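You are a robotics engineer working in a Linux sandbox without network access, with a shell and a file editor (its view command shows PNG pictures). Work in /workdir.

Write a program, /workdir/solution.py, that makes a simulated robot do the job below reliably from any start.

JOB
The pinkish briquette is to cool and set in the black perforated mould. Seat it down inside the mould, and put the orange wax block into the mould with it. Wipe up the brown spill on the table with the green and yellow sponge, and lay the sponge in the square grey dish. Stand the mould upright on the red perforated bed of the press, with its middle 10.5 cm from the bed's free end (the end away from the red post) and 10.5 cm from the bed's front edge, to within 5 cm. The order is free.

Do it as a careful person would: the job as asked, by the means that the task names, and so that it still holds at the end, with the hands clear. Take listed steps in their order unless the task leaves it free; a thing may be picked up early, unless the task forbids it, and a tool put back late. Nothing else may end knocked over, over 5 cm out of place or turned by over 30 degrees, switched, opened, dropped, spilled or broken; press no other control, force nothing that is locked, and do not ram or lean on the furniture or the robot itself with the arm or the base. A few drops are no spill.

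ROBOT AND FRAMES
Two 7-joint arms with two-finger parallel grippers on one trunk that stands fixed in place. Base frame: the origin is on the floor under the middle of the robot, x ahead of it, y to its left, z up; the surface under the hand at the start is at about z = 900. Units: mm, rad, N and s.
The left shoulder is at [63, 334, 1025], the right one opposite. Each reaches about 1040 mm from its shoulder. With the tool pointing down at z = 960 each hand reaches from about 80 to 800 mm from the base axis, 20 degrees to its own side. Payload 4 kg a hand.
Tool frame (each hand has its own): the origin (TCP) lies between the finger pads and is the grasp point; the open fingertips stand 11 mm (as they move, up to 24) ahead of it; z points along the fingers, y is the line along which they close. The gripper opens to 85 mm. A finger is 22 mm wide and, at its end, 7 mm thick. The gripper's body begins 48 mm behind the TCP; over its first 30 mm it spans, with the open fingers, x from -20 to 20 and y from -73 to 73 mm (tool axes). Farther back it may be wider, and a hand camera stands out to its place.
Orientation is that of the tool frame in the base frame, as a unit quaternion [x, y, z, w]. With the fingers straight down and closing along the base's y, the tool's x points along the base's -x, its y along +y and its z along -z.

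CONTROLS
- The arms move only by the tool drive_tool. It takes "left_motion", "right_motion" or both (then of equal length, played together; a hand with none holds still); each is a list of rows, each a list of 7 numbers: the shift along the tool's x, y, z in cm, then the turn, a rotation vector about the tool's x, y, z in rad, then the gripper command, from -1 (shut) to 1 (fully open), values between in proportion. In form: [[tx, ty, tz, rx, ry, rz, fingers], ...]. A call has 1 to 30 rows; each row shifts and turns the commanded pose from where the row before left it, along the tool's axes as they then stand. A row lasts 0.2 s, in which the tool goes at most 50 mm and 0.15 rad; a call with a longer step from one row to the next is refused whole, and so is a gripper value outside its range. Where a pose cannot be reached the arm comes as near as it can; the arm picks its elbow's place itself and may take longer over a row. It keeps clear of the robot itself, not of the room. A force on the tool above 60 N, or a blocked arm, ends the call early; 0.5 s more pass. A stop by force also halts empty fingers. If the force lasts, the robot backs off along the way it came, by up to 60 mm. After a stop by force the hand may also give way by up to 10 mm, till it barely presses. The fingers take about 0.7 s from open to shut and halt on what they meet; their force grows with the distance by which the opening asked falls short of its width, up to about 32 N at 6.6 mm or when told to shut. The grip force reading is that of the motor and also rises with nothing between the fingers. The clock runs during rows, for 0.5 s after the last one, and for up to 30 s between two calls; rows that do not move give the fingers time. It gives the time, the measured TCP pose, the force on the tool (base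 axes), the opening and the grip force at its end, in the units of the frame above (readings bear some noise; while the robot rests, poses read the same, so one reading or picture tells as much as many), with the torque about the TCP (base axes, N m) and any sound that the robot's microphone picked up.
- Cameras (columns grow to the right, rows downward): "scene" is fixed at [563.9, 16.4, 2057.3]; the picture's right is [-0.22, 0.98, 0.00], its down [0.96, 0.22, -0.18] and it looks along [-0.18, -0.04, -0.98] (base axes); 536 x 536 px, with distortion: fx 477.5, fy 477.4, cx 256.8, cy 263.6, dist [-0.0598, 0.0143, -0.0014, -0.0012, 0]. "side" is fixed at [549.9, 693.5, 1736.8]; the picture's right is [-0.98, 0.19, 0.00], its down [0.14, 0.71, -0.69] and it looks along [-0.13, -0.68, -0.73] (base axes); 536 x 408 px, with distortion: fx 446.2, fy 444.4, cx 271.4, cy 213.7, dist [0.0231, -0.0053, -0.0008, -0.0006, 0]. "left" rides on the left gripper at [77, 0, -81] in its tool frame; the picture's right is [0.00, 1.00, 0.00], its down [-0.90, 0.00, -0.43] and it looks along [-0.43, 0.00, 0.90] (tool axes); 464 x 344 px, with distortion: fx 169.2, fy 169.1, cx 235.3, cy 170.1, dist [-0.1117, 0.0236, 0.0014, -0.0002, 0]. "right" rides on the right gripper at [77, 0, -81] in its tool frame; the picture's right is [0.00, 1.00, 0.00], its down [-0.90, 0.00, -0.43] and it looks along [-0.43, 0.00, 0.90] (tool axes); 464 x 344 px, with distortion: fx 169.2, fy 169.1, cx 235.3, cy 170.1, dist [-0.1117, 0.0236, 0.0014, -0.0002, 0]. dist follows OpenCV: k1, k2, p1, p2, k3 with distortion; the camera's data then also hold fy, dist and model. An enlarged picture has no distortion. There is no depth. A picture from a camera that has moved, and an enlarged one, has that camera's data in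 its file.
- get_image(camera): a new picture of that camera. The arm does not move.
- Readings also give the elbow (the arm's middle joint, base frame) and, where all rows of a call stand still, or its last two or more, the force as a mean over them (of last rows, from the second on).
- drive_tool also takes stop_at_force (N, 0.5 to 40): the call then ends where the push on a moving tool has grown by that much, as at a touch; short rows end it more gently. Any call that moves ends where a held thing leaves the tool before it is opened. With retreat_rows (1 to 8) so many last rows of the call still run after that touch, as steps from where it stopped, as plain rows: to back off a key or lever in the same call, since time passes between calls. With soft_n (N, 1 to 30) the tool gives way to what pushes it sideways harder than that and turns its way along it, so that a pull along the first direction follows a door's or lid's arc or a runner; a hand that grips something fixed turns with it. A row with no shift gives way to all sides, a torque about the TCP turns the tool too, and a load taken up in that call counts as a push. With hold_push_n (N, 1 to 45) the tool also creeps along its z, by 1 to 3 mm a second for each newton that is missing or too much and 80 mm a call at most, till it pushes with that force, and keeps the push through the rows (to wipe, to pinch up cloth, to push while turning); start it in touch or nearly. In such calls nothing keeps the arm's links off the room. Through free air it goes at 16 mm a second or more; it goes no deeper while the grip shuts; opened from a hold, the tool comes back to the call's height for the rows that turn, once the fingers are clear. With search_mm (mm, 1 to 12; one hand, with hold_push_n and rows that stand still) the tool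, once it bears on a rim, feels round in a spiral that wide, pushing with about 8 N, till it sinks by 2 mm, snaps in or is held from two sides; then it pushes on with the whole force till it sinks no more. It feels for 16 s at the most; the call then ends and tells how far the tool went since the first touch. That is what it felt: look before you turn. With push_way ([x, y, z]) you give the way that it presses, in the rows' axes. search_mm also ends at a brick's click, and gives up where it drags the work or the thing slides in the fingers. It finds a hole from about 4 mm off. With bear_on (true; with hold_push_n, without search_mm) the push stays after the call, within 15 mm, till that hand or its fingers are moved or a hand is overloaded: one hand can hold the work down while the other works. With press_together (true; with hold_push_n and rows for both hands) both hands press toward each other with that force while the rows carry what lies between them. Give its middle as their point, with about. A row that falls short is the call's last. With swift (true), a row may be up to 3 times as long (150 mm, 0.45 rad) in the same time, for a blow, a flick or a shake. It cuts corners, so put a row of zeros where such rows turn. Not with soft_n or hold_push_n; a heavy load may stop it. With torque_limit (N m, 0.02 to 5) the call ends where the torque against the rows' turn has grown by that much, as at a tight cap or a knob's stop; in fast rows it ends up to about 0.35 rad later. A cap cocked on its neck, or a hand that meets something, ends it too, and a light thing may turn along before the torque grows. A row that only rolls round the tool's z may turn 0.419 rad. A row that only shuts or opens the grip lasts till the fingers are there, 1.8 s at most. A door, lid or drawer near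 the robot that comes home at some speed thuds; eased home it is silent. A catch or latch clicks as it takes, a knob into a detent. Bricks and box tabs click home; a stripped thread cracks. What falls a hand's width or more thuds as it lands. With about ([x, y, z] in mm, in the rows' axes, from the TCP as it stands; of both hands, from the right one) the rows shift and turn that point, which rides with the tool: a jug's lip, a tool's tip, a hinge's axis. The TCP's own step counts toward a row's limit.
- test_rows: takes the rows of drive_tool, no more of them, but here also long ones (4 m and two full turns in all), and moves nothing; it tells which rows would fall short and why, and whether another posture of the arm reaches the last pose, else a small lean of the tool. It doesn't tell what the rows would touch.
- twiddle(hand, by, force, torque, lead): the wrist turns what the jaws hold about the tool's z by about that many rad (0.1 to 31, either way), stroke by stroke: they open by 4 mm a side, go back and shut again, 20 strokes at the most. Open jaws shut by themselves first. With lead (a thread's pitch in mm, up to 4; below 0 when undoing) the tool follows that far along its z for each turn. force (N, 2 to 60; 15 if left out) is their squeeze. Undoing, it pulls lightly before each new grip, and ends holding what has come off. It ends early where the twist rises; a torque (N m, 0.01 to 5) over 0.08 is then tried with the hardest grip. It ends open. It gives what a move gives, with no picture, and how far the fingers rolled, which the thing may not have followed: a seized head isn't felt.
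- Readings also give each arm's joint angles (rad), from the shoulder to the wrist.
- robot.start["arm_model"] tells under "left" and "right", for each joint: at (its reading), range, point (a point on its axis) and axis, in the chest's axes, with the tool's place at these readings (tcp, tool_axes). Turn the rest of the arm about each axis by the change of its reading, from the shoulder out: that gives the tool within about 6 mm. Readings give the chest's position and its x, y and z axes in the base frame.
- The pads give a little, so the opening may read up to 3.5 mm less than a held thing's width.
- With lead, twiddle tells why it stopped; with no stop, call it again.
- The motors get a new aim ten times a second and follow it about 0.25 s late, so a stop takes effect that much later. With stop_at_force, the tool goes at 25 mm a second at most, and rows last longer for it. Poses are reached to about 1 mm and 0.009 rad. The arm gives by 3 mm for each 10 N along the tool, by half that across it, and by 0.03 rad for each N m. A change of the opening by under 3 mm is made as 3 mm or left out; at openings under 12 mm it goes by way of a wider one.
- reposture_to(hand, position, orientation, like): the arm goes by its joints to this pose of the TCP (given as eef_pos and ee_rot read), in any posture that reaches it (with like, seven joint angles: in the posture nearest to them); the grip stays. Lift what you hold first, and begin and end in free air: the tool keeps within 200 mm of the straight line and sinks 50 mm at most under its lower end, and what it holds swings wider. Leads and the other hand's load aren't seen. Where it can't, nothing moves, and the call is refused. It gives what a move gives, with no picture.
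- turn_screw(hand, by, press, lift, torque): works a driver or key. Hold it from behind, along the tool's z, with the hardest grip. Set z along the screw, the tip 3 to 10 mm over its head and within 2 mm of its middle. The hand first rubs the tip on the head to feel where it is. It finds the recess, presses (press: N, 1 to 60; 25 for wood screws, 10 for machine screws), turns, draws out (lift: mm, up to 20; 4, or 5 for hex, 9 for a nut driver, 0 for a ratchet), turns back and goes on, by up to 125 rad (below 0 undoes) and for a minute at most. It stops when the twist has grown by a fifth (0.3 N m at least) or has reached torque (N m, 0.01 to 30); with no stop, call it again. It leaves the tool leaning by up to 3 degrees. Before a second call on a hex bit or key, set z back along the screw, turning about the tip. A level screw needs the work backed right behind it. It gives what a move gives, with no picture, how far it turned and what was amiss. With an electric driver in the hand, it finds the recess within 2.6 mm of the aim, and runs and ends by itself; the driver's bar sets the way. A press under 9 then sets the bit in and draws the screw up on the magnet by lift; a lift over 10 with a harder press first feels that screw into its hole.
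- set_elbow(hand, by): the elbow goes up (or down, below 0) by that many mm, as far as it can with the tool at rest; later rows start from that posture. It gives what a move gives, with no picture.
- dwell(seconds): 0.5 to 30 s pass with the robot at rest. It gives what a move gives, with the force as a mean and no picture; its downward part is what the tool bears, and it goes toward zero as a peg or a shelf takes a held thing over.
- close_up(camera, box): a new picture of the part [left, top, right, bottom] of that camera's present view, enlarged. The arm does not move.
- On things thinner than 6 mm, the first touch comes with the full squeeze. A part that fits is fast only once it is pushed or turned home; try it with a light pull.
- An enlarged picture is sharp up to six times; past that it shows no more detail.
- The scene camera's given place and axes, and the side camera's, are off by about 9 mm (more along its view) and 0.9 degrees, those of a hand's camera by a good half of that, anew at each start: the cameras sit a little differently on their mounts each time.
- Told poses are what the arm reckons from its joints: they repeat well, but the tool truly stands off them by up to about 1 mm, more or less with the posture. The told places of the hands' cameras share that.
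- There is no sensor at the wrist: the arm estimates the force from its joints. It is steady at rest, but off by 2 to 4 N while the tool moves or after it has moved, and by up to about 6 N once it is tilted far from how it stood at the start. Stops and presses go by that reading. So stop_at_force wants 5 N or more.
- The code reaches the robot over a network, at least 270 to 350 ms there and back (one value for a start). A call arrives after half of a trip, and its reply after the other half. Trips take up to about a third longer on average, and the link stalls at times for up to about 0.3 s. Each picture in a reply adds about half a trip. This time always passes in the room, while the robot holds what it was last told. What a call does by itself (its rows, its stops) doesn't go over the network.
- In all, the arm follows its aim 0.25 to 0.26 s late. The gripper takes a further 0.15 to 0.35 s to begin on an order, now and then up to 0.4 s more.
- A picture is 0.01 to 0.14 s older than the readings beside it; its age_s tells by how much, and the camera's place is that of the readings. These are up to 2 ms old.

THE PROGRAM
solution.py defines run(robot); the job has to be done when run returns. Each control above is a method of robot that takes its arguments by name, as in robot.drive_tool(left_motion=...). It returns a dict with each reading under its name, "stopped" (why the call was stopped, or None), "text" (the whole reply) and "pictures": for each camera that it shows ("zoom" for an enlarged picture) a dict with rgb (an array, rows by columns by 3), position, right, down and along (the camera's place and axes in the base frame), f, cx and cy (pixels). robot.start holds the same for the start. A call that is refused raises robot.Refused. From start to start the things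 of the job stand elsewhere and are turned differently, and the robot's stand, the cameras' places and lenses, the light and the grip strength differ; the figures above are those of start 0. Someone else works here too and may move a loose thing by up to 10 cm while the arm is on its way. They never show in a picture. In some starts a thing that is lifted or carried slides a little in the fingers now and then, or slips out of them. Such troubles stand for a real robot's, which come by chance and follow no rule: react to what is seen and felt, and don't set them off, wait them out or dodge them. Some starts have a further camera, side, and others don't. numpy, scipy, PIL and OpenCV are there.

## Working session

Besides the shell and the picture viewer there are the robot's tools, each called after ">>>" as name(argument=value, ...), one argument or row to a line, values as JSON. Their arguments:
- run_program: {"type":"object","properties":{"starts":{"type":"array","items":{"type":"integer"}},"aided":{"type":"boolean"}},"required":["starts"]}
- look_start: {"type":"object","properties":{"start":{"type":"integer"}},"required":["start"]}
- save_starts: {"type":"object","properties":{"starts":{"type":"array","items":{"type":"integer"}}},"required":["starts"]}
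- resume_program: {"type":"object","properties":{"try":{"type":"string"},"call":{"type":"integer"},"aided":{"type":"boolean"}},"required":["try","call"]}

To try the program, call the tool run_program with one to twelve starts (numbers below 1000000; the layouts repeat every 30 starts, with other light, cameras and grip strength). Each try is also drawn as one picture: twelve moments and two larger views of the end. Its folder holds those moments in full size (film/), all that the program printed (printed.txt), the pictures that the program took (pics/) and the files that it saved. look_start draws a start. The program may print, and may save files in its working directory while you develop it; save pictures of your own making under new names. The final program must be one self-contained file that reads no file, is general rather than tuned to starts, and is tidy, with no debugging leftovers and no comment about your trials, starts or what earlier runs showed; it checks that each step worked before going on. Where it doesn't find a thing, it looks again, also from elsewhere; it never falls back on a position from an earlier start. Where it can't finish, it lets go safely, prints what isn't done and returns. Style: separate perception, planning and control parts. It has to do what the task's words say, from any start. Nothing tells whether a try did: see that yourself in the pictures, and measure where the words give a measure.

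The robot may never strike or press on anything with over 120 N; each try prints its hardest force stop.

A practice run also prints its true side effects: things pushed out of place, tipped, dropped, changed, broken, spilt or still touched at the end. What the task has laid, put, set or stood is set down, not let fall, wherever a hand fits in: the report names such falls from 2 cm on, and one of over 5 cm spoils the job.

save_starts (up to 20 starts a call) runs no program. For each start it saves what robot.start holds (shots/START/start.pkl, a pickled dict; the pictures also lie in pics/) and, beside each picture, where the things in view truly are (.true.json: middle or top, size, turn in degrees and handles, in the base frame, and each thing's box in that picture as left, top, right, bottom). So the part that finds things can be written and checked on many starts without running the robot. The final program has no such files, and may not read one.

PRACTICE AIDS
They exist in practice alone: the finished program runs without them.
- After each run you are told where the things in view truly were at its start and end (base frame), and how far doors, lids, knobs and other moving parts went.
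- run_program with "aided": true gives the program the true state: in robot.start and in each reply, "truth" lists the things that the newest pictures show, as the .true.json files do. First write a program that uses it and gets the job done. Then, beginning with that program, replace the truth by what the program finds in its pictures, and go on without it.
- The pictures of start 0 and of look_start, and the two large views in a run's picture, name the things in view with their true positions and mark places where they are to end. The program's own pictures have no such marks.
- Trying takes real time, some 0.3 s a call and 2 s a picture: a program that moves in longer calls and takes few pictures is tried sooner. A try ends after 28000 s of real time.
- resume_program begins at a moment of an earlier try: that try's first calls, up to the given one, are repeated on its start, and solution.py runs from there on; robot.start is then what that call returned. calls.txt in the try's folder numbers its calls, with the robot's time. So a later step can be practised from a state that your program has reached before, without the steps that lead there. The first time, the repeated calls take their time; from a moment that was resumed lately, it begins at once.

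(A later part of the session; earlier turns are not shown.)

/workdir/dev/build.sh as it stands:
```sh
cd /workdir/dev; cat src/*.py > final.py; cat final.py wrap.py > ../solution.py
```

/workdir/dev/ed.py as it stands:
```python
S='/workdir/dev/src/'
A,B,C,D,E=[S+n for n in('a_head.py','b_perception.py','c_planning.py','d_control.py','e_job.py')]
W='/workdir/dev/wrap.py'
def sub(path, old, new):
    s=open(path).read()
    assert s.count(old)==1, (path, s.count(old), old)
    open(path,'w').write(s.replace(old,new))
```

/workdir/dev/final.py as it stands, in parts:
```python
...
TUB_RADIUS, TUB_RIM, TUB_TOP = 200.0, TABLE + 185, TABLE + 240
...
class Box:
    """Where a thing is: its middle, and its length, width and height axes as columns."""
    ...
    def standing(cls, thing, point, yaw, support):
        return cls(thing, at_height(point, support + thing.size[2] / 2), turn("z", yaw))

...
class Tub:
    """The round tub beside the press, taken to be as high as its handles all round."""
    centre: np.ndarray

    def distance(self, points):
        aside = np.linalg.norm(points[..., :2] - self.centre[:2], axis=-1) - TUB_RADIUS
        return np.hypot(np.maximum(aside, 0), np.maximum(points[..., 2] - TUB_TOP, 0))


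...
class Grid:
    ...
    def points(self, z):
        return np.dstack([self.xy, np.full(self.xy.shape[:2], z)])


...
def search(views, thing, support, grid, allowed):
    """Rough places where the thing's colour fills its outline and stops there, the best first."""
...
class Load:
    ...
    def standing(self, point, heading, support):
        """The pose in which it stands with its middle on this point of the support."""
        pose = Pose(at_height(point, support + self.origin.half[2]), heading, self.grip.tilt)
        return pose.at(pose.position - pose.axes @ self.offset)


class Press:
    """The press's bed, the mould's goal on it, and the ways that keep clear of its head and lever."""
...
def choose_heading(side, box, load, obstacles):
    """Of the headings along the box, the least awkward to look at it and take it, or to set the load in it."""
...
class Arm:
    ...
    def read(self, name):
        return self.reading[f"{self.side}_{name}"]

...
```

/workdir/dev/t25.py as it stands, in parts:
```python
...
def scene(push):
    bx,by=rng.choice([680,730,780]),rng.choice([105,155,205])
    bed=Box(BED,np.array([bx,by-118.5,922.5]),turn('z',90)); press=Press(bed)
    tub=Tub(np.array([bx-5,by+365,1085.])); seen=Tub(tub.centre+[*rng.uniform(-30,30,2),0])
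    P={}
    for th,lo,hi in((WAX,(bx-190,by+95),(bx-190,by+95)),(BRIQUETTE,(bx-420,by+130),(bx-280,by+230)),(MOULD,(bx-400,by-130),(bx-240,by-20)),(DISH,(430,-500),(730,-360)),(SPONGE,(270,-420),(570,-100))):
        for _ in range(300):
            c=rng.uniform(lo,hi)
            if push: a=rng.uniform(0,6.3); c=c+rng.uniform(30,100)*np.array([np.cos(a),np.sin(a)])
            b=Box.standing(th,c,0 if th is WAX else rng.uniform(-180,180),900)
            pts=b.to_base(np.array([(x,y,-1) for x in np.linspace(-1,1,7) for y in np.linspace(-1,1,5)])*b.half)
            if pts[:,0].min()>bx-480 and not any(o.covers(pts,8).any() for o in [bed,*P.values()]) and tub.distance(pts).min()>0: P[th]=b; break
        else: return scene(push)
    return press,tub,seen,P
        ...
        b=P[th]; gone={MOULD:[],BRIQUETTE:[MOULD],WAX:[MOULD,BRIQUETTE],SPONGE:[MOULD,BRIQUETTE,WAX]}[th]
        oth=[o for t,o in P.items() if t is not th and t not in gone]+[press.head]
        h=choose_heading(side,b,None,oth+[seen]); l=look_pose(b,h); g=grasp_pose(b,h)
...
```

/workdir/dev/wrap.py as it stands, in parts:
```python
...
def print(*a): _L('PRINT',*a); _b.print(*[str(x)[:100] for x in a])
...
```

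```bash
cd /workdir/dev; cp -r src src_bak3; cp final.py final_bak3.py; python3 - <<'EOF'
from ed import *
sub(A,'''    """The round tub beside the press, taken to be as high as its handles all round."""
    centre: np.ndarray

    def distance(self, points):
        aside = np.linalg.norm(points[..., :2] - self.centre[:2], axis=-1) - TUB_RADIUS
''','''    """The round tub beside the press, taken to be as high as its handles all round."""
    centre: np.ndarray
    doubt: float = 35.0     # how far off its middle may be

    def distance(self, points):
        aside = np.linalg.norm(points[..., :2] - self.centre[:2], axis=-1) - TUB_RADIUS - self.doubt
''')
EOF
sh build.sh; cat > t30.py <<'EOF'
import re,glob,numpy as np
import final as F, final_bak3 as O
seen=set()
for f in sorted(glob.glob('/workdir/runs/03[012]_*/log.txt')):
    log=open(f).read()
    def get(nm,th,M):
        m=re.search(r'< examine %s [a-z ]+\[\s*([-\d.]+)\s+([-\d.]+)\s+[\d.]+\s*\] yaw ([-\d.]+)'%nm,log); return M.Box.standing(getattr(M,th),(float(m[1]),float(m[2])),float(m[3]),900)
    m=re.search(r'SURVEY bed press bed \[\s*([-\d.]+)\s+([-\d.]+)\s+[\d.]+\s*\] yaw ([-\d.]+)',log); t=re.search(r'tub \[\s*([-\d.]+)\s+([-\d.]+)',log); row=[]
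    things=(('mould','MOULD','left'),('briquette','BRIQUETTE','left'),('wax block','WAX','left'),('sponge','SPONGE','right'))
    for i,(nm,th,side) in enumerate(things):
        hs=[]
        for M in(O,F):
            P=M.Press(M.Box.standing(M.BED,(float(m[1]),float(m[2])),float(m[3]),900))
            oth=[get(a,b,M) for a,b,_ in things[i+1:]]+[get('dish','DISH',M),P.head,M.Tub(np.array([float(t[1]),float(t[2]),1085]))]; b=get(nm,th,M)
            if i: oth.append(M.Box.standing(M.MOULD,P.goal,P.heading,945))
            hs.append(M.choose_heading(side,b,None,oth))
        row.append('%s %4.0f%s'%(nm[:3],hs[0],'      ' if abs(hs[0]-hs[1])<1 else '->%4.0f'%hs[1]))
    print(f.split('/')[-2],*row)
EOF
python3 t30.py; sed -i 's/tub=Tub(np.array(\[bx-5,by+365,1085.\])); seen=Tub(tub.centre+\[\*rng.uniform(-30,30,2),0\])/tub=Tub(np.array([bx-5,by+365,1085.]),0); seen=Tub(tub.centre+[rng.uniform(-20,35),rng.uniform(-20,20),0])/; s/in gone\]+\[press.head\]/in gone]+[press.head]+([Box.standing(MOULD,press.goal,0,945)] if th is not MOULD else [])/' t25.py; python3 t25.py
```

```text
030_start125 mou   77       bri   90       wax   91       spo   57      
030_start126 mou  -90       bri  -93->  87 wax   90       spo  -20      
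030_start127 mou    9       bri   90       wax   91       spo   46      
030_start128 mou  -88       bri   91       wax   91       spo   40      
030_start129 mou  -85       bri   90       wax   90       spo   61      
030_start130 mou   11       bri   90       wax   91       spo   17      
030_start131 mou  -90       bri  -77       wax   91       spo   52      
030_start132 mou  -88       bri  -87->  93 wax   91       spo   88      
030_start133 mou    4       bri   66       wax   91       spo  -58      
030_start134 mou  -91       bri  -75       wax   91       spo   -4      
030_start135 mou    3       bri  -80       wax   91       spo  -41      
030_start136 mou  -90       bri   90       wax   90       spo  -37      
031_start137 mou  -93       bri   91       wax   92       spo  -61      
031_start138 mou  -90       bri   90       wax  -88->  92 spo   30      
031_start139 mou  -13       bri   90       wax   91       spo   80      
031_start150 mou   -4       bri  -97->  83 wax   91       spo  -80      
031_start151 mou   13       bri   81       wax   91       spo    1      
031_start152 mou  -91       bri   56       wax   90       spo   75      
031_start153 mou    1       bri  -85       wax   92       spo   66      
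031_start154 mou    7       bri   76       wax   92       spo   40      
031_start155 mou   77       bri   90       wax   90       spo   56      
031_start156 mou  -90       bri  -93->  87 wax   91       spo  -20      
031_start157 mou   10       bri   90       wax   91       spo   47      
031_start74 mou  -91       bri  -75       wax   90       spo   -4      
032_start150 mou   -4       bri  -97->  83 wax   91       spo  -79      
032_start158 mou  -88       bri   90       wax  -89->  91 spo   39      
032_start159 mou  -84       bri   90       wax   92       spo   60      
032_start160 mou   12       bri   91       wax   91       spo   17      
032_start161 mou  -90       bri  -77       wax   91       spo   52      
032_start162 mou  -87       bri  -87       wax   91       spo   88      
032_start163 mou    5       bri   66       wax   91       spo  -58      
032_start164 mou  -91       bri  -75       wax   90       spo   -4      
032_start165 mou    3       bri  -80       wax   91       spo  -41      
032_start166 mou  -90       bri   90       wax   90       spo  -37      
032_start167 mou  -93       bri   90       wax   91       spo  -61      
032_start168 mou  -91       bri   90       wax  -90->  90 spo   30      
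push 0
sponge gap 9 of 600
[[ 562. -135.  -64.  625.   83.   -3.]
 [ 520. -211.   89.  561.   75.  -20.]
 [ 558. -150.  -66.  619.   83.   -1.]
 [ 544. -289.  -31.  538.   66.   -4.]
 [ 531. -218.   87.  566.   75.  -19.]
 [ 503. -108.    4.  540.   65.  -11.]]
push 1
wax block gap 19 of 600
[[590. 165.   0. 499.  45.  -2.]
 [542. 368.   0. 434.  40.  -5.]
 [523. 294.   0. 421.  40.  -7.]
 [586. 282.   0. 469.  42. -10.]
 [599. 367.   0. 478.  42.  -9.]
 [613. 297.   0. 489.  43.  -0.]]
sponge gap 13 of 600
[[ 543. -293.   59.  550.   70.   -5.]
 [ 537. -312.  -26.  527.   64.   -2.]
 [ 554. -242.   90.  587.   78.   -5.]
 [ 561. -214.    9.  550.   64.  -19.]
 [ 531. -260.   54.  536.   67.  -16.]
 [ 556. -259.   26.  541.   64.   -6.]]
briquette gap 1 of 600
[[452. 385. -68. 503.  73. -17.]]
mould reach 3 of 600
[[ 556.  -41.   47.  757.  118.   34.]
 [ 533.  -99. -120.  757.  114.   25.]
 [ 557.  -88.   43.  747.  120.   87.]]
```

>>> run_program(
  starts=[180,186,188,192,198,169,181,182],
  aided=true,
)

```text
start 180: the program ran to its end; ended at 385 s after 211 calls; force stops 0; side effects: none; picture: runs/033_start180/film.png
truly, at the start (base frame, mm): wet paper briquette middle [287.0, 326.0, 928.0], turned -7.0 degrees; briquette mould middle [401.0, 49.0, 950.0], turned -94.0 degrees; wax block middle [490.0, 250.0, 911.0], turned -90.0 degrees; sponge middle [273.0, -99.0, 916.0]; clip dish middle [516.0, -374.0, 912.0], turned 11.0 degrees; press loading bed top [680.0, 155.0, 945.0], turned -90.0 degrees; briquette press ram middle [680.0, -95.0, 1092.0], slid to 0.0 (shut -2.0, open 50.0); briquette press lever middle [680.0, 90.0, 1324.0], turned to -0.0 degrees (shut 0.0, open 38.0); rubber glove middle [510.0, 513.0,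 1028.0], its own corners [[547.0, 567.0, 973.0], [555.0, 469.0, 973.0], [485.0, 480.0, 952.0], [474.0, 558.0, 975.0]], 35% lying open
truly, at the end (base frame, mm): wet paper briquette middle [675.0, 150.0, 977.0], turned -90.0 degrees; briquette mould middle [676.0, 173.0, 995.0], turned -90.0 degrees; wax block middle [675.0, 153.0, 1017.0], turned 180.0 degrees; sponge middle [518.0, -374.0, 920.0]; clip dish middle [516.0, -374.0, 912.0], turned 11.0 degrees; press loading bed top [680.0, 155.0, 945.0], turned -90.0 degrees; rubber glove middle [510.0, 513.0, 1028.0], its own corners [[547.0, 567.0, 973.0], [555.0, 469.0, 973.0], [485.0, 480.0, 952.0], [474.0, 558.0, 975.0]], 35% lying open; rubber glove middle [545.0, 642.0, 1026.0], its own corners [[546.0, 695.0, 979.0], [490.0, 617.0, 981.0], [545.0, 589.0, 959.0], [592.0, 654.0, 942.0]], 32% lying open; pulp wad middle [615.0, 550.0, 952.0], turned -54.0 degrees; wax marker middle [562.0, -624.0, 913.0], turned -158.0 degrees; pulp wad middle [645.0, 455.0, 952.0], turned -83.0 degrees
truly, parts that move: briquette press ram slides from -2 (shut) to 50 (open) mm: 0 at the start, 0 to 0 on the way, 0 at the end; briquette press lever turns from 0 (shut) to 38 (open) degrees: -0 at the start, -0 to -0 on the way, -0 at the end; wipes tub lid turns from 0 (shut) to 120 (open) degrees: -0 at the start, -0 to -0 on the way, -0 at the end

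start 186: the program ran to its end; ended at 408 s after 227 calls; force stops 0; side effects: none; picture: runs/033_start186/film.png
truly, at the start (base frame, mm): wet paper briquette middle [302.0, 330.0, 928.0], turned -3.0 degrees; briquette mould middle [400.0, 80.0, 950.0], turned 0.0 degrees; wax block middle [490.0, 250.0, 911.0], turned -90.0 degrees; sponge middle [457.0, -270.0, 916.0]; clip dish middle [631.0, -368.0, 912.0], turned 166.0 degrees; press loading bed top [680.0, 155.0, 945.0], turned -90.0 degrees; briquette press ram middle [680.0, -95.0, 1092.0], slid to 0.0 (shut -2.0, open 50.0); briquette press lever middle [680.0, 90.0, 1324.0], turned to -0.0 degrees (shut 0.0, open 38.0); rubber glove middle [510.0, 513.0, 1028.0], its own corners [[547.0, 567.0, 973.0], [555.0, 469.0, 973.0], [485.0, 480.0, 952.0], [474.0, 558.0, 975.0]], 35% lying open
truly, at the end (base frame, mm): wet paper briquette middle [679.0, 174.0, 977.0], turned 91.0 degrees; briquette mould middle [677.0, 154.0, 995.0], turned 90.0 degrees; wax block middle [680.0, 174.0, 1017.0], turned 180.0 degrees; sponge middle [634.0, -368.0, 920.0]; clip dish middle [631.0, -368.0, 912.0], turned 166.0 degrees; press loading bed top [680.0, 155.0, 945.0], turned -90.0 degrees; rubber glove middle [510.0, 513.0, 1028.0], its own corners [[547.0, 567.0, 973.0], [555.0, 469.0, 973.0], [485.0, 480.0, 952.0], [474.0, 558.0, 975.0]], 35% lying open; rubber glove middle [545.0, 642.0, 1026.0], its own corners [[546.0, 695.0, 979.0], [490.0, 617.0, 981.0], [545.0, 589.0, 959.0], [592.0, 654.0, 942.0]], 32% lying open; pulp wad middle [615.0, 550.0, 952.0], turned -54.0 degrees; wax marker middle [562.0, -624.0, 913.0], turned -158.0 degrees; pulp wad middle [645.0, 455.0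, 952.0], turned -83.0 degrees
truly, parts that move: briquette press ram slides from -2 (shut) to 50 (open) mm: 0 at the start, 0 to 0 on the way, 0 at the end; briquette press lever turns from 0 (shut) to 38 (open) degrees: -0 at the start, -0 to -0 on the way, -0 at the end; wipes tub lid turns from 0 (shut) to 120 (open) degrees: -0 at the start, -0 to -0 on the way, -0 at the end

start 188: the program ran to its end; ended at 415 s after 218 calls; force stops 0; side effects: none; picture: runs/033_start188/film.png
truly, at the start (base frame, mm): wet paper briquette middle [390.0, 320.0, 928.0], turned 0.0 degrees; briquette mould middle [313.0, 59.0, 950.0], turned 2.0 degrees; wax block middle [490.0, 250.0, 911.0], turned -90.0 degrees; sponge middle [314.0, -291.0, 916.0]; clip dish middle [374.0, -440.0, 912.0], turned 105.0 degrees; press loading bed top [680.0, 155.0, 945.0], turned -90.0 degrees; briquette press ram middle [680.0, -95.0, 1092.0], slid to 0.0 (shut -2.0, open 50.0); briquette press lever middle [680.0, 90.0, 1324.0], turned to -0.0 degrees (shut 0.0, open 38.0)
truly, at the end (base frame, mm): wet paper briquette middle [676.0, 170.0, 977.0], turned -91.0 degrees; briquette mould middle [676.0, 152.0, 995.0], turned 90.0 degrees; wax block middle [677.0, 171.0, 1017.0], turned 180.0 degrees; sponge middle [375.0, -441.0, 920.0]; clip dish middle [374.0, -440.0, 912.0], turned 105.0 degrees; press loading bed top [680.0, 155.0, 945.0], turned -90.0 degrees; rubber glove middle [510.0, 513.0, 1028.0], its own corners [[547.0, 567.0, 973.0], [555.0, 469.0, 973.0], [485.0, 480.0, 952.0], [474.0, 558.0, 975.0]], 35% lying open; rubber glove middle [545.0, 642.0, 1026.0], its own corners [[546.0, 695.0, 979.0], [489.0, 617.0, 981.0],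 [545.0, 589.0, 959.0], [592.0, 654.0, 942.0]], 32% lying open; pulp wad middle [615.0, 550.0, 952.0], turned -54.0 degrees; wax marker middle [562.0, -623.0, 913.0], turned -158.0 degrees; pulp wad middle [645.0, 455.0, 952.0], turned -83.0 degrees
truly, parts that move: briquette press ram slides from -2 (shut) to 50 (open) mm: 0 at the start, 0 to 0 on the way, 0 at the end; briquette press lever turns from 0 (shut) to 38 (open) degrees: -0 at the start, -0 to -0 on the way, -0 at the end

start 192: the program ran to its end; ended at 519 s after 282 calls; force stops 0; side effects: none; picture: runs/033_start192/film.png
truly, at the start (base frame, mm): wet paper briquette middle [402.0, 291.0, 928.0], turned -178.0 degrees; briquette mould middle [520.0, 80.0, 950.0], turned -178.0 degrees; wax block middle [590.0, 250.0, 911.0], turned -90.0 degrees; sponge middle [479.0, -398.0, 916.0]; clip dish middle [720.0, -380.0, 912.0], turned -121.0 degrees; press loading bed top [780.0, 155.0, 945.0], turned -90.0 degrees
truly, at the end (base frame, mm): wet paper briquette middle [776.0, 152.0, 977.0], turned 90.0 degrees; briquette mould middle [774.0, 175.0, 995.0], turned -90.0 degrees; wax block middle [775.0, 153.0, 1017.0], turned -179.0 degrees; sponge middle [722.0, -381.0, 920.0]; clip dish middle [720.0, -380.0, 912.0], turned -121.0 degrees; rubber glove middle [610.0, 513.0, 1028.0], its own corners [[647.0, 567.0, 973.0], [655.0, 469.0, 973.0], [585.0, 480.0, 952.0], [574.0, 558.0, 975.0]], 35% lying open; rubber glove middle [645.0, 642.0, 1026.0], its own corners [[646.0, 695.0, 979.0], [590.0, 617.0, 981.0], [645.0, 589.0, 959.0], [692.0, 654.0, 942.0]], 32% lying open
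truly, parts that move: briquette press ram slides from -2 (shut) to 50 (open) mm: 0 at the start, 0 to 0 on the way, 0 at the end; briquette press lever turns from 0 (shut) to 38 (open) degrees: -0 at the start, -0 to -0 on the way, -0 at the end; wipes tub lid turns from 0 (shut) to 120 (open) degrees: -0 at the start, -0 to -0 on the way, -0 at the end
Setback in 'stand the mould': the mould is loose in the jaws
Setback in 'stand the mould': something is in the hand's way

start 198: the program ran to its end; ended at 451 s after 231 calls; force stops 0; side effects: none; picture: runs/033_start198/film.png
truly, at the start (base frame, mm): wet paper briquette middle [390.0, 320.0, 928.0], turned 0.0 degrees; briquette mould middle [400.0, 80.0, 950.0], turned 0.0 degrees; wax block middle [490.0, 250.0, 911.0], turned -90.0 degrees; sponge middle [287.0, -329.0, 916.0]; clip dish middle [626.0, -445.0, 912.0], turned 134.0 degrees; press loading bed top [680.0, 155.0, 945.0], turned -90.0 degrees; briquette press ram middle [680.0, -95.0, 1092.0], slid to 0.0 (shut -2.0, open 50.0); briquette press lever middle [680.0, 90.0, 1324.0], turned to -0.0 degrees (shut 0.0, open 38.0); rubber glove middle [510.0, 513.0, 1028.0], its own corners [[547.0, 567.0, 973.0], [555.0, 469.0, 973.0], [485.0, 480.0, 952.0], [474.0, 558.0, 975.0]], 35% lying open
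truly, at the end (base frame, mm): wet paper briquette middle [678.0, 173.0, 977.0], turned -89.0 degrees; briquette mould middle [678.0, 154.0, 995.0], turned 90.0 degrees; wax block middle [680.0, 173.0, 1017.0], turned 180.0 degrees; sponge middle [626.0, -447.0, 920.0]; clip dish middle [626.0, -445.0, 912.0], turned 134.0 degrees; press loading bed top [680.0, 155.0, 945.0], turned -90.0 degrees; rubber glove middle [510.0, 513.0, 1028.0], its own corners [[547.0, 567.0, 973.0], [555.0, 469.0, 973.0], [485.0, 480.0, 952.0], [474.0, 558.0, 975.0]], 35% lying open; rubber glove middle [545.0, 642.0, 1026.0], its own corners [[546.0, 695.0, 979.0], [490.0, 617.0, 981.0], [545.0, 589.0, 959.0], [592.0, 654.0, 942.0]], 32% lying open; pulp wad middle [615.0, 550.0, 952.0], turned -54.0 degrees; wax marker middle [562.0, -624.0, 913.0], turned -158.0 degrees; pulp wad middle [645.0, 455.0, 952.0], turned -83.0 degrees
truly, parts that move: briquette press ram slides from -2 (shut) to 50 (open) mm: 0 at the start, 0 to 0 on the way, 0 at the end; briquette press lever turns from 0 (shut) to 38 (open) degrees: -0 at the start, -0 to -0 on the way, -0 at the end; wipes tub lid turns from 0 (shut) to 120 (open) degrees: -0 at the start, -0 to -0 on the way, -0 at the end

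start 169: the program ran to its end; ended at 412 s after 220 calls; force stops 0; side effects: none; picture: runs/033_start169/film.png
truly, at the start (base frame, mm): wet paper briquette middle [440.0, 270.0, 928.0], turned 0.0 degrees; briquette mould middle [384.0, 3.0, 950.0], turned 77.0 degrees; wax block middle [540.0, 200.0, 911.0], turned -90.0 degrees; sponge middle [425.0, -414.0, 916.0]; clip dish middle [678.0, -447.0, 912.0], turned 80.0 degrees; press loading bed top [730.0, 105.0, 945.0], turned -90.0 degrees; briquette press lever middle [730.0, 40.0, 1324.0], turned to -0.0 degrees (shut 0.0, open 38.0); briquette press ram middle [730.0, -145.0, 1092.0], slid to 0.0 (shut -2.0, open 50.0); rubber glove middle [560.0, 463.0, 1028.0], its own corners [[597.0, 517.0, 973.0], [605.0, 419.0, 973.0], [535.0, 430.0, 952.0], [524.0, 508.0, 975.0]], 35% lying open
truly, at the end (base frame, mm): wet paper briquette middle [723.0, 125.0, 977.0], turned -90.0 degrees; briquette mould middle [723.0, 104.0, 995.0], turned 90.0 degrees; wax block middle [724.0, 124.0, 1017.0], turned -180.0 degrees; sponge middle [677.0, -447.0, 920.0]; clip dish middle [678.0, -447.0, 912.0], turned 80.0 degrees; press loading bed top [730.0, 105.0, 945.0], turned -90.0 degrees; rubber glove middle [560.0, 463.0, 1028.0], its own corners [[597.0, 517.0, 973.0], [605.0, 419.0, 973.0], [535.0, 430.0, 952.0], [524.0, 508.0, 975.0]], 35% lying open; rubber glove middle [595.0, 592.0, 1026.0], its own corners [[596.0, 645.0, 979.0], [539.0, 567.0, 981.0], [595.0, 539.0, 959.0], [642.0, 604.0, 942.0]], 32% lying open
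truly, parts that move: briquette press lever turns from 0 (shut) to 38 (open) degrees: -0 at the start, -0 to -0 on the way, -0 at the end; briquette press ram slides from -2 (shut) to 50 (open) mm: 0 at the start, 0 to 0 on the way, 0 at the end; wipes tub lid turns from 0 (shut) to 120 (open) degrees: -0 at the start, -0 to -0 on the way, -0 at the end

start 181: the program ran to its end; ended at 381 s after 212 calls; force stops 0; side effects: none; picture: runs/033_start181/film.png
truly, at the start (base frame, mm): wet paper briquette middle [421.0, 430.0, 928.0], turned 171.0 degrees; briquette mould middle [488.0, 90.0, 950.0], turned -77.0 degrees; wax block middle [590.0, 300.0, 911.0], turned -90.0 degrees; sponge middle [452.0, -264.0, 916.0]; clip dish middle [437.0, -408.0, 912.0], turned 85.0 degrees; press loading bed top [780.0, 205.0, 945.0], turned -90.0 degrees
truly, at the end (base frame, mm): wet paper briquette middle [777.0, 202.0, 977.0], turned 90.0 degrees; briquette mould middle [775.0, 224.0, 995.0], turned -90.0 degrees; wax block middle [777.0, 203.0, 1017.0], turned -180.0 degrees; sponge middle [436.0, -408.0, 920.0]; clip dish middle [437.0, -408.0, 912.0], turned 85.0 degrees; press loading bed top [780.0, 205.0, 945.0], turned -90.0 degrees; rubber glove middle [610.0, 563.0, 1028.0], its own corners [[647.0, 617.0, 973.0], [655.0, 519.0, 973.0], [585.0, 530.0, 952.0], [574.0, 608.0, 975.0]], 35% lying open
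truly, parts that move: briquette press ram slides from -2 (shut) to 50 (open) mm: 0 at the start, 0 to 0 on the way, 0 at the end; briquette press lever turns from 0 (shut) to 38 (open) degrees: -0 at the start, -0 to -0 on the way, -0 at the end

start 182: the program ran to its end; ended at 393 s after 214 calls; force stops 0; side effects: none; picture: runs/033_start182/film.png
truly, at the start (base frame, mm): wet paper briquette middle [399.0, 298.0, 928.0], turned -34.0 degrees; briquette mould middle [392.0, 73.0, 950.0], turned -1.0 degrees; wax block middle [590.0, 250.0, 911.0], turned -90.0 degrees; sponge middle [565.0, -248.0, 916.0]; clip dish middle [489.0, -498.0, 912.0], turned -120.0 degrees; press loading bed top [780.0, 155.0, 945.0], turned -90.0 degrees; briquette press ram middle [780.0, -95.0, 1092.0], slid to 0.0 (shut -2.0, open 50.0); briquette press lever middle [780.0, 90.0, 1324.0], turned to -0.0 degrees (shut 0.0, open 38.0)
truly, at the end (base frame, mm): wet paper briquette middle [777.0, 174.0, 977.0], turned -91.0 degrees; briquette mould middle [778.0, 154.0, 995.0], turned 90.0 degrees; wax block middle [779.0, 174.0, 1017.0], turned 180.0 degrees; sponge middle [487.0, -498.0, 920.0]; clip dish middle [489.0, -498.0, 912.0], turned -120.0 degrees; press loading bed top [780.0, 155.0, 945.0], turned -90.0 degrees; rubber glove middle [610.0, 513.0, 1028.0], its own corners [[647.0, 567.0, 973.0], [655.0, 469.0, 973.0], [585.0, 480.0, 952.0], [574.0, 558.0, 975.0]], 35% lying open; rubber glove middle [645.0, 642.0, 1026.0], its own corners [[646.0, 695.0, 979.0], [590.0, 617.0, 981.0], [645.0, 589.0, 959.0], [692.0, 654.0, 942.0]], 32% lying open
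truly, parts that move: briquette press ram slides from -2 (shut) to 50 (open) mm: 0 at the start, 0 to 0 on the way, 0 at the end; briquette press lever turns from 0 (shut) to 38 (open) degrees: -0 at the start, -0 to -0 on the way, -0 at the end; wipes tub lid turns from 0 (shut) to 120 (open) degrees: -0 at the start, -0 to -0 on the way, -0 at the end
```

```bash
cd /workdir; grep -c 'leant' runs/033_*/log.txt; grep -h '>>' runs/033_*/log.txt | sort | uniq -c; grep -vE 'refine' runs/033_start192/log.txt | cut -c1-210 | sed -n '/^> stand_the_mould/,/^> insert_the/p' | head -130
```

```text
runs/033_start169/log.txt:0
runs/033_start180/log.txt:0
runs/033_start181/log.txt:0
runs/033_start182/log.txt:0
runs/033_start186/log.txt:0
runs/033_start188/log.txt:0
runs/033_start192/log.txt:0
runs/033_start198/log.txt:0
> stand_the_mould 
> take mould
> hover mould
> find mould
> examine mould
   #35 t=68 l rows 11  p [ 497.9  102.3 1106. ] h -87 F [-1.0, -0.4, 0.2] open 85.2 0.0 q [ 2.6 -0.6  1.7  1.4  0.3  1.3  0.8] 
   #36 t=69 l rows 1  p [ 497.3  102.6 1110.4] h -87 F [-0.9, -0.6, 1.5] open 85.2 0.1 q [ 2.6 -0.6  1.7  1.4  0.3  1.3  0.8] 
   #37 t=70 l rows 2  p [ 497.3  102.7 1180.3] h -87 F [0.7, -0.9, 2.0] open 85.2 0.1 q [ 2.6 -0.6  1.7  1.2  0.3  1.5  0.8] 
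   #38 UNWIND left [-0.4  0.6 -1.3  1.1  0.3  1.5  0.8] None
   #39 t=82 l rows 2 {'stop_at_force': 12.0} p [ 497.5  102.7 1110.4] h -87 F [-1.6, -0.9, 1.3] open 85.2 0.1 q [-0.5  0.6 -1.3  1.3  0.3  1.3  0.8] 
   #40 t=84 l rows 2  p [ 497.3  102.6 1110.6] h -88 F [-1.5, -0.8, 1.2] open 85.2 0.0 q [-0.5  0.6 -1.3  1.3  0.3  1.3  0.8] 
   #41 picture left rec 12
< examine mould mould [498.5  77.6 950. ] yaw -87.7 ERR [ 1.7 -1.5  0. ] 0.3 tilt 0
< find mould mould [498.5  77.6 950. ] yaw -87.7 ERR [ 1.7 -1.5  0. ] 0.3 tilt 0
   #42 t=87 l rows 2  p [ 497.2  102.3 1110.6] h -87 F [-1.8, -0.8, 0.7] open 40.0 0.1 q [-0.5  0.6 -1.3  1.3  0.3  1.3  0.8] 
   #43 t=88 l rows 2  p [ 452.9   74.6 1110.3] h -88 F [-2.3, -2.2, 1.2] open 40.0 0.1 q [-0.6  0.6 -1.4  1.5  0.2  1.2  0.8] 
   #44 t=91 l rows 2 {'stop_at_force': 12.0} p [ 452.3   73.9 1046. ] h -88 F [-1.9, -0.6, 1.2] open 40.0 0.0 q [-0.6  0.6 -1.4  1.7  0.3  1.   0.8] 
> lies_still mould
   #45 t=93 l rows 2  p [ 452.3   74.1 1046.3] h -88 F [-2.0, -0.6, 1.2] open 40.0 0.1 q [-0.6  0.6 -1.4  1.7  0.3  1.   0.8] 
   #46 picture left rec 13
< lies_still mould True
< hover mould mould [498.5  77.6 950. ] yaw -87.7 ERR [ 1.7 -1.5  0. ] 0.3 tilt 0
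> lower 
   #47 t=94 l rows 1  p [ 452.5   74.3 1045.1] h -88 F [0.0, -0.6, 1.7] open 40.0 0.1 q [-0.6  0.6 -1.4  1.7  0.3  1.   0.8] 
   #48 t=98 l rows 18 {'stop_at_force': 8} p [453.2  75.1 974.2] h -88 F [-0.3, -2.6, 2.5] open 40.0 0.1 q [-0.5  0.7 -1.3  1.8  0.3  0.8  0.8] 
   #49 t=100 l rows 2  p [453.2  75.1 974.1] h -88 F [0.3, -2.3, 2.6] open 4.1 33.1 q [-0.5  0.7 -1.3  1.8  0.3  0.8  0.8] 
   #50 t=102 l rows 2  p [453.2  75.1 974.1] h -88 F [0.4, -2.2, 2.6] open 4.1 33.3 q [-0.5  0.7 -1.3  1.8  0.3  0.8  0.8] 
   #51 t=103 l rows 2  p [ 452.3   74.4 1001.6] h -88 F [-4.0, -1.2, 3.8] open 6.5 2.9 q [-0.6  0.7 -1.3  1.8  0.3  0.9  0.8] 
PRINT Setback in 'stand the mould': the mould is loose in the jaws
> recover 
   #52 t=104 l rows 2  p [ 452.    74.7 1001.2] h -88 F [-2.2, -2.2, -0.7] open 4.1 33.0 q [-0.6  0.7 -1.3  1.8  0.3  0.9  0.8] 
   #53 t=106 l rows 2  p [ 452.9   75.7 1024.3] h -88 F [-1.5, -0.6, -8.8] open 4.1 33.0 q [-0.6  0.6 -1.3  1.7  0.3  0.9  0.8] 
   #54 t=106 l rows 1  p [ 452.2   75.6 1045.1] h -88 F [-2.5, -0.6, -8.9] open 4.1 33.0 q [-0.6  0.6 -1.4  1.7  0.2  1.   0.8] 
   #55 t=110 l rows 30 {'stop_at_force': 12} p [ 452.6   75.6 1000.8] h -88 F [-1.5, 0.2, -5.2] open 4.1 33.5 q [-0.6  0.7 -1.3  1.8  0.3  0.8  0.8] STOP stopped in row 14 (left hand): the force on the tool cha
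> let_go 
   #56 t=112 l rows 2  p [ 452.7   75.5 1000.9] h -88 F [-0.7, -1.0, 1.3] open 24.8 0.1 q [-0.6  0.7 -1.3  1.8  0.3  0.8  0.8] 
   #57 t=113 l rows 2  p [ 453.    75.5 1061.5] h -87 F [-0.7, -2.0, 1.2] open 24.8 0.1 q [-0.6  0.6 -1.4  1.6  0.2  1.   0.8] 
   #58 t=115 l rows 2  p [ 452.7   75.2 1061.2] h -87 F [-1.2, -1.7, 1.4] open 85.2 0.1 q [-0.6  0.6 -1.4  1.6  0.2  1.   0.8] 
   #59 t=116 l rows 1  p [ 452.5   75.4 1081.2] h -87 F [-0.2, -1.9, 0.3] open 85.2 0.0 q [-0.6  0.6 -1.4  1.6  0.2  1.1  0.8] 
> inspect_press 
< inspect_press  stand_the_mould
> stand_the_mould 
> take mould
> hover mould
> find mould
> examine mould
   #60 t=117 l rows 1  p [ 453.    76.  1109.9] h -87 F [-0.3, -1.3, 1.2] open 85.2 0.1 q [-0.6  0.6 -1.4  1.5  0.2  1.1  0.8] 
   #61 t=118 l rows 2  p [ 497.3  102.7 1109.2] h -88 F [-1.0, -1.7, 1.3] open 85.2 0.0 q [-0.5  0.6 -1.3  1.3  0.3  1.3  0.8] 
   #62 t=120 l rows 2  p [ 497.5  102.6 1109.4] h -88 F [-0.6, -1.3, 1.0] open 85.2 0.1 q [-0.5  0.6 -1.3  1.3  0.3  1.3  0.8] 
   #63 picture left rec 14
< examine mould mould [498.7  79.4 950. ] yaw -87.4 ERR [ 1.4 -1.4  0. ] -0.4 tilt 0
< find mould mould [498.7  79.4 950. ] yaw -87.4 ERR [ 1.4 -1.4  0. ] -0.4 tilt 0
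   #64 t=122 l rows 2  p [ 497.5  102.6 1109.3] h -88 F [-0.6, -1.3, 1.1] open 40.0 0.0 q [-0.5  0.6 -1.3  1.3  0.3  1.3  0.8] 
   #65 t=124 l rows 2  p [ 452.8   75.9 1109.1] h -87 F [0.2, -1.2, 1.7] open 40.0 0.1 q [-0.6  0.6 -1.4  1.5  0.2  1.2  0.8] 
   #66 t=127 l rows 2 {'stop_at_force': 12.0} p [ 452.7   75.9 1045.8] h -88 F [-1.1, -1.0, 1.2] open 40.0 0.1 q [-0.6  0.6 -1.4  1.7  0.2  1.   0.8] 
> lies_still mould
   #67 t=128 l rows 2  p [ 452.6   75.9 1046. ] h -88 F [-1.2, -1.0, 1.2] open 40.0 0.0 q [-0.6  0.6 -1.4  1.7  0.2  1.   0.8] 
   #68 picture left rec 15
< lies_still mould True
< hover mould mould [498.7  79.4 950. ] yaw -87.4 ERR [ 1.4 -1.4  0. ] -0.4 tilt 0
> lower 
   #69 t=130 l rows 1  p [ 452.6   75.8 1045.9] h -88 F [-1.4, -1.1, 1.5] open 40.0 0.1 q [-0.6  0.6 -1.4  1.7  0.2  1.   0.8] 
   #70 t=134 l rows 18 {'stop_at_force': 8} p [453.   76.2 974.6] h -88 F [-2.0, -1.2, 1.7] open 40.0 0.0 q [-0.5  0.7 -1.3  1.8  0.3  0.8  0.8] 
   #71 t=136 l rows 2  p [453.1  76.2 974.5] h -88 F [-1.7, -0.5, 1.4] open 4.1 32.9 q [-0.5  0.7 -1.3  1.8  0.3  0.8  0.8] 
   #72 t=137 l rows 2  p [453.1  76.2 974.5] h -88 F [-1.7, -0.5, 1.5] open 4.1 33.2 q [-0.5  0.7 -1.3  1.8  0.3  0.8  0.8] 
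   #73 t=139 l rows 2  p [ 452.9   76.2 1001.4] h -87 F [-2.4, 1.0, 1.8] open 5.3 2.1 q [-0.6  0.6 -1.3  1.8  0.3  0.8  0.8] 
> set_down 
   #74 t=140 l rows 3  p [ 452.2   76.6 1055.3] h -87 F [-1.7, -0.6, -7.3] open 4.1 33.4 q [-0.6  0.6 -1.4  1.6  0.2  1.   0.8] 
   #75 t=143 l rows 12  p [ 507.1  106.5 1057.6] h -1 F [1.3, -0.4, -8.4] open 4.1 33.1 q [ 0.3  0.2 -0.4  1.8  0.6  0.8 -1. ] 
   #76 t=144 l rows 1  p [ 506.2  109.4 1056. ] h 0 F [2.2, -0.2, -9.0] open 4.4 33.4 q [ 0.3  0.2 -0.4  1.8  0.6  0.9 -1. ] 
   #77 t=149 l rows 13  p [ 775.6  105.7 1054.2] h -0 F [-0.3, -0.5, -8.1] open 4.1 33.0 q [ 0.3  0.8 -0.4  0.8  0.5  1.1 -0.6] 
> lower 
   #78 t=150 l rows 1  p [ 775.4  106.1 1056.3] h -0 F [-0.9, -0.3, -8.2] open 4.1 33.0 q [ 0.2  0.8 -0.4  0.8  0.5  1.1 -0.6] 
   #79 t=152 l rows 16 {'stop_at_force': 12} p [ 775.4  106.1 1052.2] h -0 F [0.4, 0.0, -3.6] open 4.1 33.1 q [ 0.2  0.8 -0.3  0.8  0.5  1.1 -0.6] STOP stopped in row 5 (left hand): the force on the tool change
   #80 t=152 l rows 1  p [ 776.2  106.3 1055.1] h -0 F [-0.6, 0.5, -7.5] open 4.1 32.7 q [ 0.2  0.8 -0.4  0.8  0.5  1.1 -0.6] 
   #81 t=154 l rows 1  p [ 776.2  106.8 1058.1] h -0 F [0.2, -0.1, -9.2] open 4.1 33.0 q [ 0.2  0.8 -0.4  0.8  0.5  1.1 -0.6] 
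   #82 t=155 l rows 16 {'stop_at_force': 12} p [ 775.8  106.3 1052.7] h -1 F [-0.8, -0.7, -3.4] open 4.1 33.1 q [ 0.3  0.8 -0.3  0.8  0.5  1.1 -0.6] STOP stopped in row 5 (left hand): the force on the tool chan
   #83 t=156 l rows 1  p [ 776.1  107.7 1055.3] h 0 F [-0.9, -0.8, -8.1] open 4.1 32.8 q [ 0.2  0.8 -0.3  0.8  0.5  1.1 -0.6] 
PRINT Setback in 'stand the mould': something is in the hand's way
> recover 
   #84 t=158 l rows 2  p [ 776.2  107.4 1055.8] h 0 F [-0.9, -0.9, -8.5] open 4.1 33.4 q [ 0.2  0.8 -0.3  0.8  0.5  1.1 -0.6] 
   #85 t=159 l rows 2  p [ 776.6  107.7 1079.9] h 0 F [-0.8, -0.8, -8.6] open 4.1 32.5 q [ 0.3  0.8 -0.4  0.7  0.5  1.2 -0.5] 
   #86 t=163 l rows 13  p [ 505.5  109.3 1079.8] h -0 F [0.0, -0.6, -10.4] open 4.4 33.3 q [ 0.3  0.2 -0.4  1.7  0.5  0.9 -0.9] 
   #87 t=166 l rows 12  p [ 453.4   75.9 1056.8] h -87 F [-1.7, -1.0, -7.8] open 4.4 33.3 q [-0.5  0.5 -1.2  1.6  0.   1.   1. ] 
   #88 t=168 l rows 1  p [ 451.9   75.8 1045.6] h -87 F [-1.5, -1.7, -7.8] open 4.4 32.9 q [-0.5  0.5 -1.2  1.7  0.   0.9  1. ] 
   #89 t=171 l rows 30 {'stop_at_force': 12} p [ 452.4   76.2 1007.6] h -87 F [-1.8, 0.5, -3.8] open 4.1 32.6 q [-0.5  0.5 -1.2  1.8  0.1  0.8  1. ] STOP stopped in row 13 (left hand): the force on the tool cha
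> let_go 
   #90 t=173 l rows 2  p [ 452.5   76.2 1007.6] h -87 F [-0.9, -0.5, 1.3] open 24.8 0.0 q [-0.5  0.5 -1.1  1.8  0.1  0.8  1. ] 
   #91 t=174 l rows 2  p [ 452.6   76.5 1068.2] h -87 F [-0.7, 0.0, -0.4] open 24.8 0.0 q [-0.6  0.5 -1.2  1.6  0.   1.   1. ] 
   #92 t=176 l rows 2  p [ 452.7   76.4 1068.1] h -87 F [-0.7, 0.0, -0.3] open 84.8 0.1 q [-0.6  0.5 -1.2  1.6  0.   1.   1. ] 
   #93 t=177 l rows 1  p [ 453.1   76.6 1080.7] h -87 F [-1.6, -0.2, 1.0] open 84.8 0.0 q [-0.6  0.5 -1.2  1.6  0.   1.1  1. ] 
> inspect_press 
< inspect_press  stand_the_mould
> stand_the_mould 
> take mould
> hover mould
> find mould
> examine mould
   #94 t=178 l rows 1  p [ 453.2   76.7 1109.7] h -87 F [-0.3, -1.0, 0.7] open 84.8 0.1 q [-0.6  0.4 -1.2  1.5 -0.   1.1  1. ] 
   #95 t=180 l rows 2  p [ 497.4  104.1 1109.3] h -87 F [-0.5, -1.9, 1.4] open 84.8 0.0 q [-0.4  0.5 -1.1  1.3  0.1  1.3  1. ] 
   #96 t=181 l rows 2  p [ 497.3  104.4 1109.5] h -87 F [-0.8, -2.0, 1.8] open 84.8 0.0 q [-0.4  0.5 -1.1  1.3  0.1  1.3  1. ] 
   #97 picture left rec 16
< examine mould mould [498.4  79.3 950. ] yaw -87.3 ERR [ 1.6 -1.7  0. ] -0.3 tilt 0
< find mould mould [498.4  79.3 950. ] yaw -87.3 ERR [ 1.6 -1.7  0. ] -0.3 tilt 0
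   #98 t=184 l rows 2  p [ 497.3  104.4 1109.5] h -87 F [-0.8, -2.0, 1.7] open 40.0 0.1 q [-0.4  0.5 -1.1  1.3  0.1  1.3  1. ] 
   #99 t=185 l rows 2  p [ 452.2   75.8 1109.1] h -87 F [-1.1, -1.0, 1.4] open 40.0 0.0 q [-0.5  0.4 -1.2  1.5 -0.   1.1  1. ] 
   #100 t=188 l rows 2 {'stop_at_force': 12.0} p [ 452.6   75.  1046.6] h -88 F [-1.5, -1.0, 1.1] open 40.0 0.0 q [-0.5  0.5 -1.2  1.7  0.   1.   1. ] 
> lies_still mould
   #101 t=190 l rows 2  p [ 452.6   75.1 1046.4] h -87 F [-1.5, -1.2, 1.1] open 40.0 0.0 q [-0.5  0.5 -1.2  1.7  0.   1.   1. ] 
   #102 picture left rec 17
< lies_still mould True
< hover mould mould [498.4  79.3 950. ] yaw -87.3 ERR [ 1.6 -1.7  0. ] -0.3 tilt 0
> lower 
   #103 t=191 l rows 1  p [ 452.5   76.1 1045.6] h -87 F [-1.5, -1.1, 0.4] open 40.0 0.0 q [-0.5  0.5 -1.2  1.7  0.   1.   1. ] 
   #104 t=196 l rows 18 {'stop_at_force': 8} p [452.3  76.5 974.5] h -87 F [-0.6, -0.3, 1.9] open 40.0 0.0 q [-0.5  0.6 -1.1  1.8  0.1  0.8  1. ] 
   #105 t=198 l rows 2  p [452.5  76.6 974.7] h -88 F [0.0, -0.2, 1.0] open 4.1 33.5 q [-0.5  0.6 -1.1  1.8  0.1  0.8  1. ] 
   #106 t=199 l rows 2  p [452.5  76.6 974.7] h -88 F [0.1, 0.0, 1.0] open 4.1 33.1 q [-0.5  0.6 -1.1  1.8  0.1  0.8  1. ] 
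   #107 t=200 l rows 2  p [451.3  77.4 999.7] h -87 F [-1.4, -1.5, -7.7] open 4.1 33.2 q [-0.5  0.6 -1.1  1.8  0.1  0.8  1. ] 
> set_down 
   #108 t=202 l rows 3  p [ 450.8   77.6 1056.4] h -87 F [-0.5, 0.4, -8.5] open 4.1 32.5 q [-0.6  0.5 -1.2  1.7  0.   1.   1. ] 
   #109 t=205 l rows 12  p [ 507.3  107.4 1056.9] h -0 F [-0.7, 0.1, -7.8] open 4.1 32.3 q [ 0.4  0.2 -0.3  1.8  0.5  0.8 -1. ] 
   #110 t=209 l rows 13  p [ 774.3  107.4 1056. ] h -0 F [0.2, -0.1, -9.2] open 4.1 32.5 q [ 0.3  0.8 -0.3  0.8  0.4  1.1 -0.5] 
> lower 
   #111 t=210 l rows 1  p [ 775.9  107.1 1056.7] h -0 F [0.3, -0.6, -8.7] open 4.1 32.9 q [ 0.3  0.8 -0.3  0.8  0.4  1.1 -0.5] 
   #112 t=214 l rows 16 {'stop_at_force': 12} p [ 774.7  107.1 1019.9] h -0 F [-0.6, 1.0, -2.2] open 4.1 32.8 q [ 0.3  0.8 -0.3  0.9  0.5  1.  -0.6] STOP stopped in row 13 (left hand): the force on the tool cha
> let_go 
   #113 t=216 l rows 2  p [ 774.6  107.4 1018.6] h -0 F [1.1, -0.4, 0.5] open 24.8 0.0 q [ 0.3  0.8 -0.3  0.9  0.5  1.  -0.6] 
   #114 t=218 l rows 2  p [ 774.1  106.7 1080.6] h -0 F [1.1, 0.1, -0.4] open 24.8 0.1 q [ 0.3  0.8 -0.3  0.7  0.4  1.2 -0.5] 
   #115 t=220 l rows 2  p [ 774.3  107.  1081. ] h -0 F [0.6, 0.2, -0.4] open 85.2 0.0 q [ 0.3  0.8 -0.3  0.7  0.4  1.2 -0.5] 
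> inspect_press 
```

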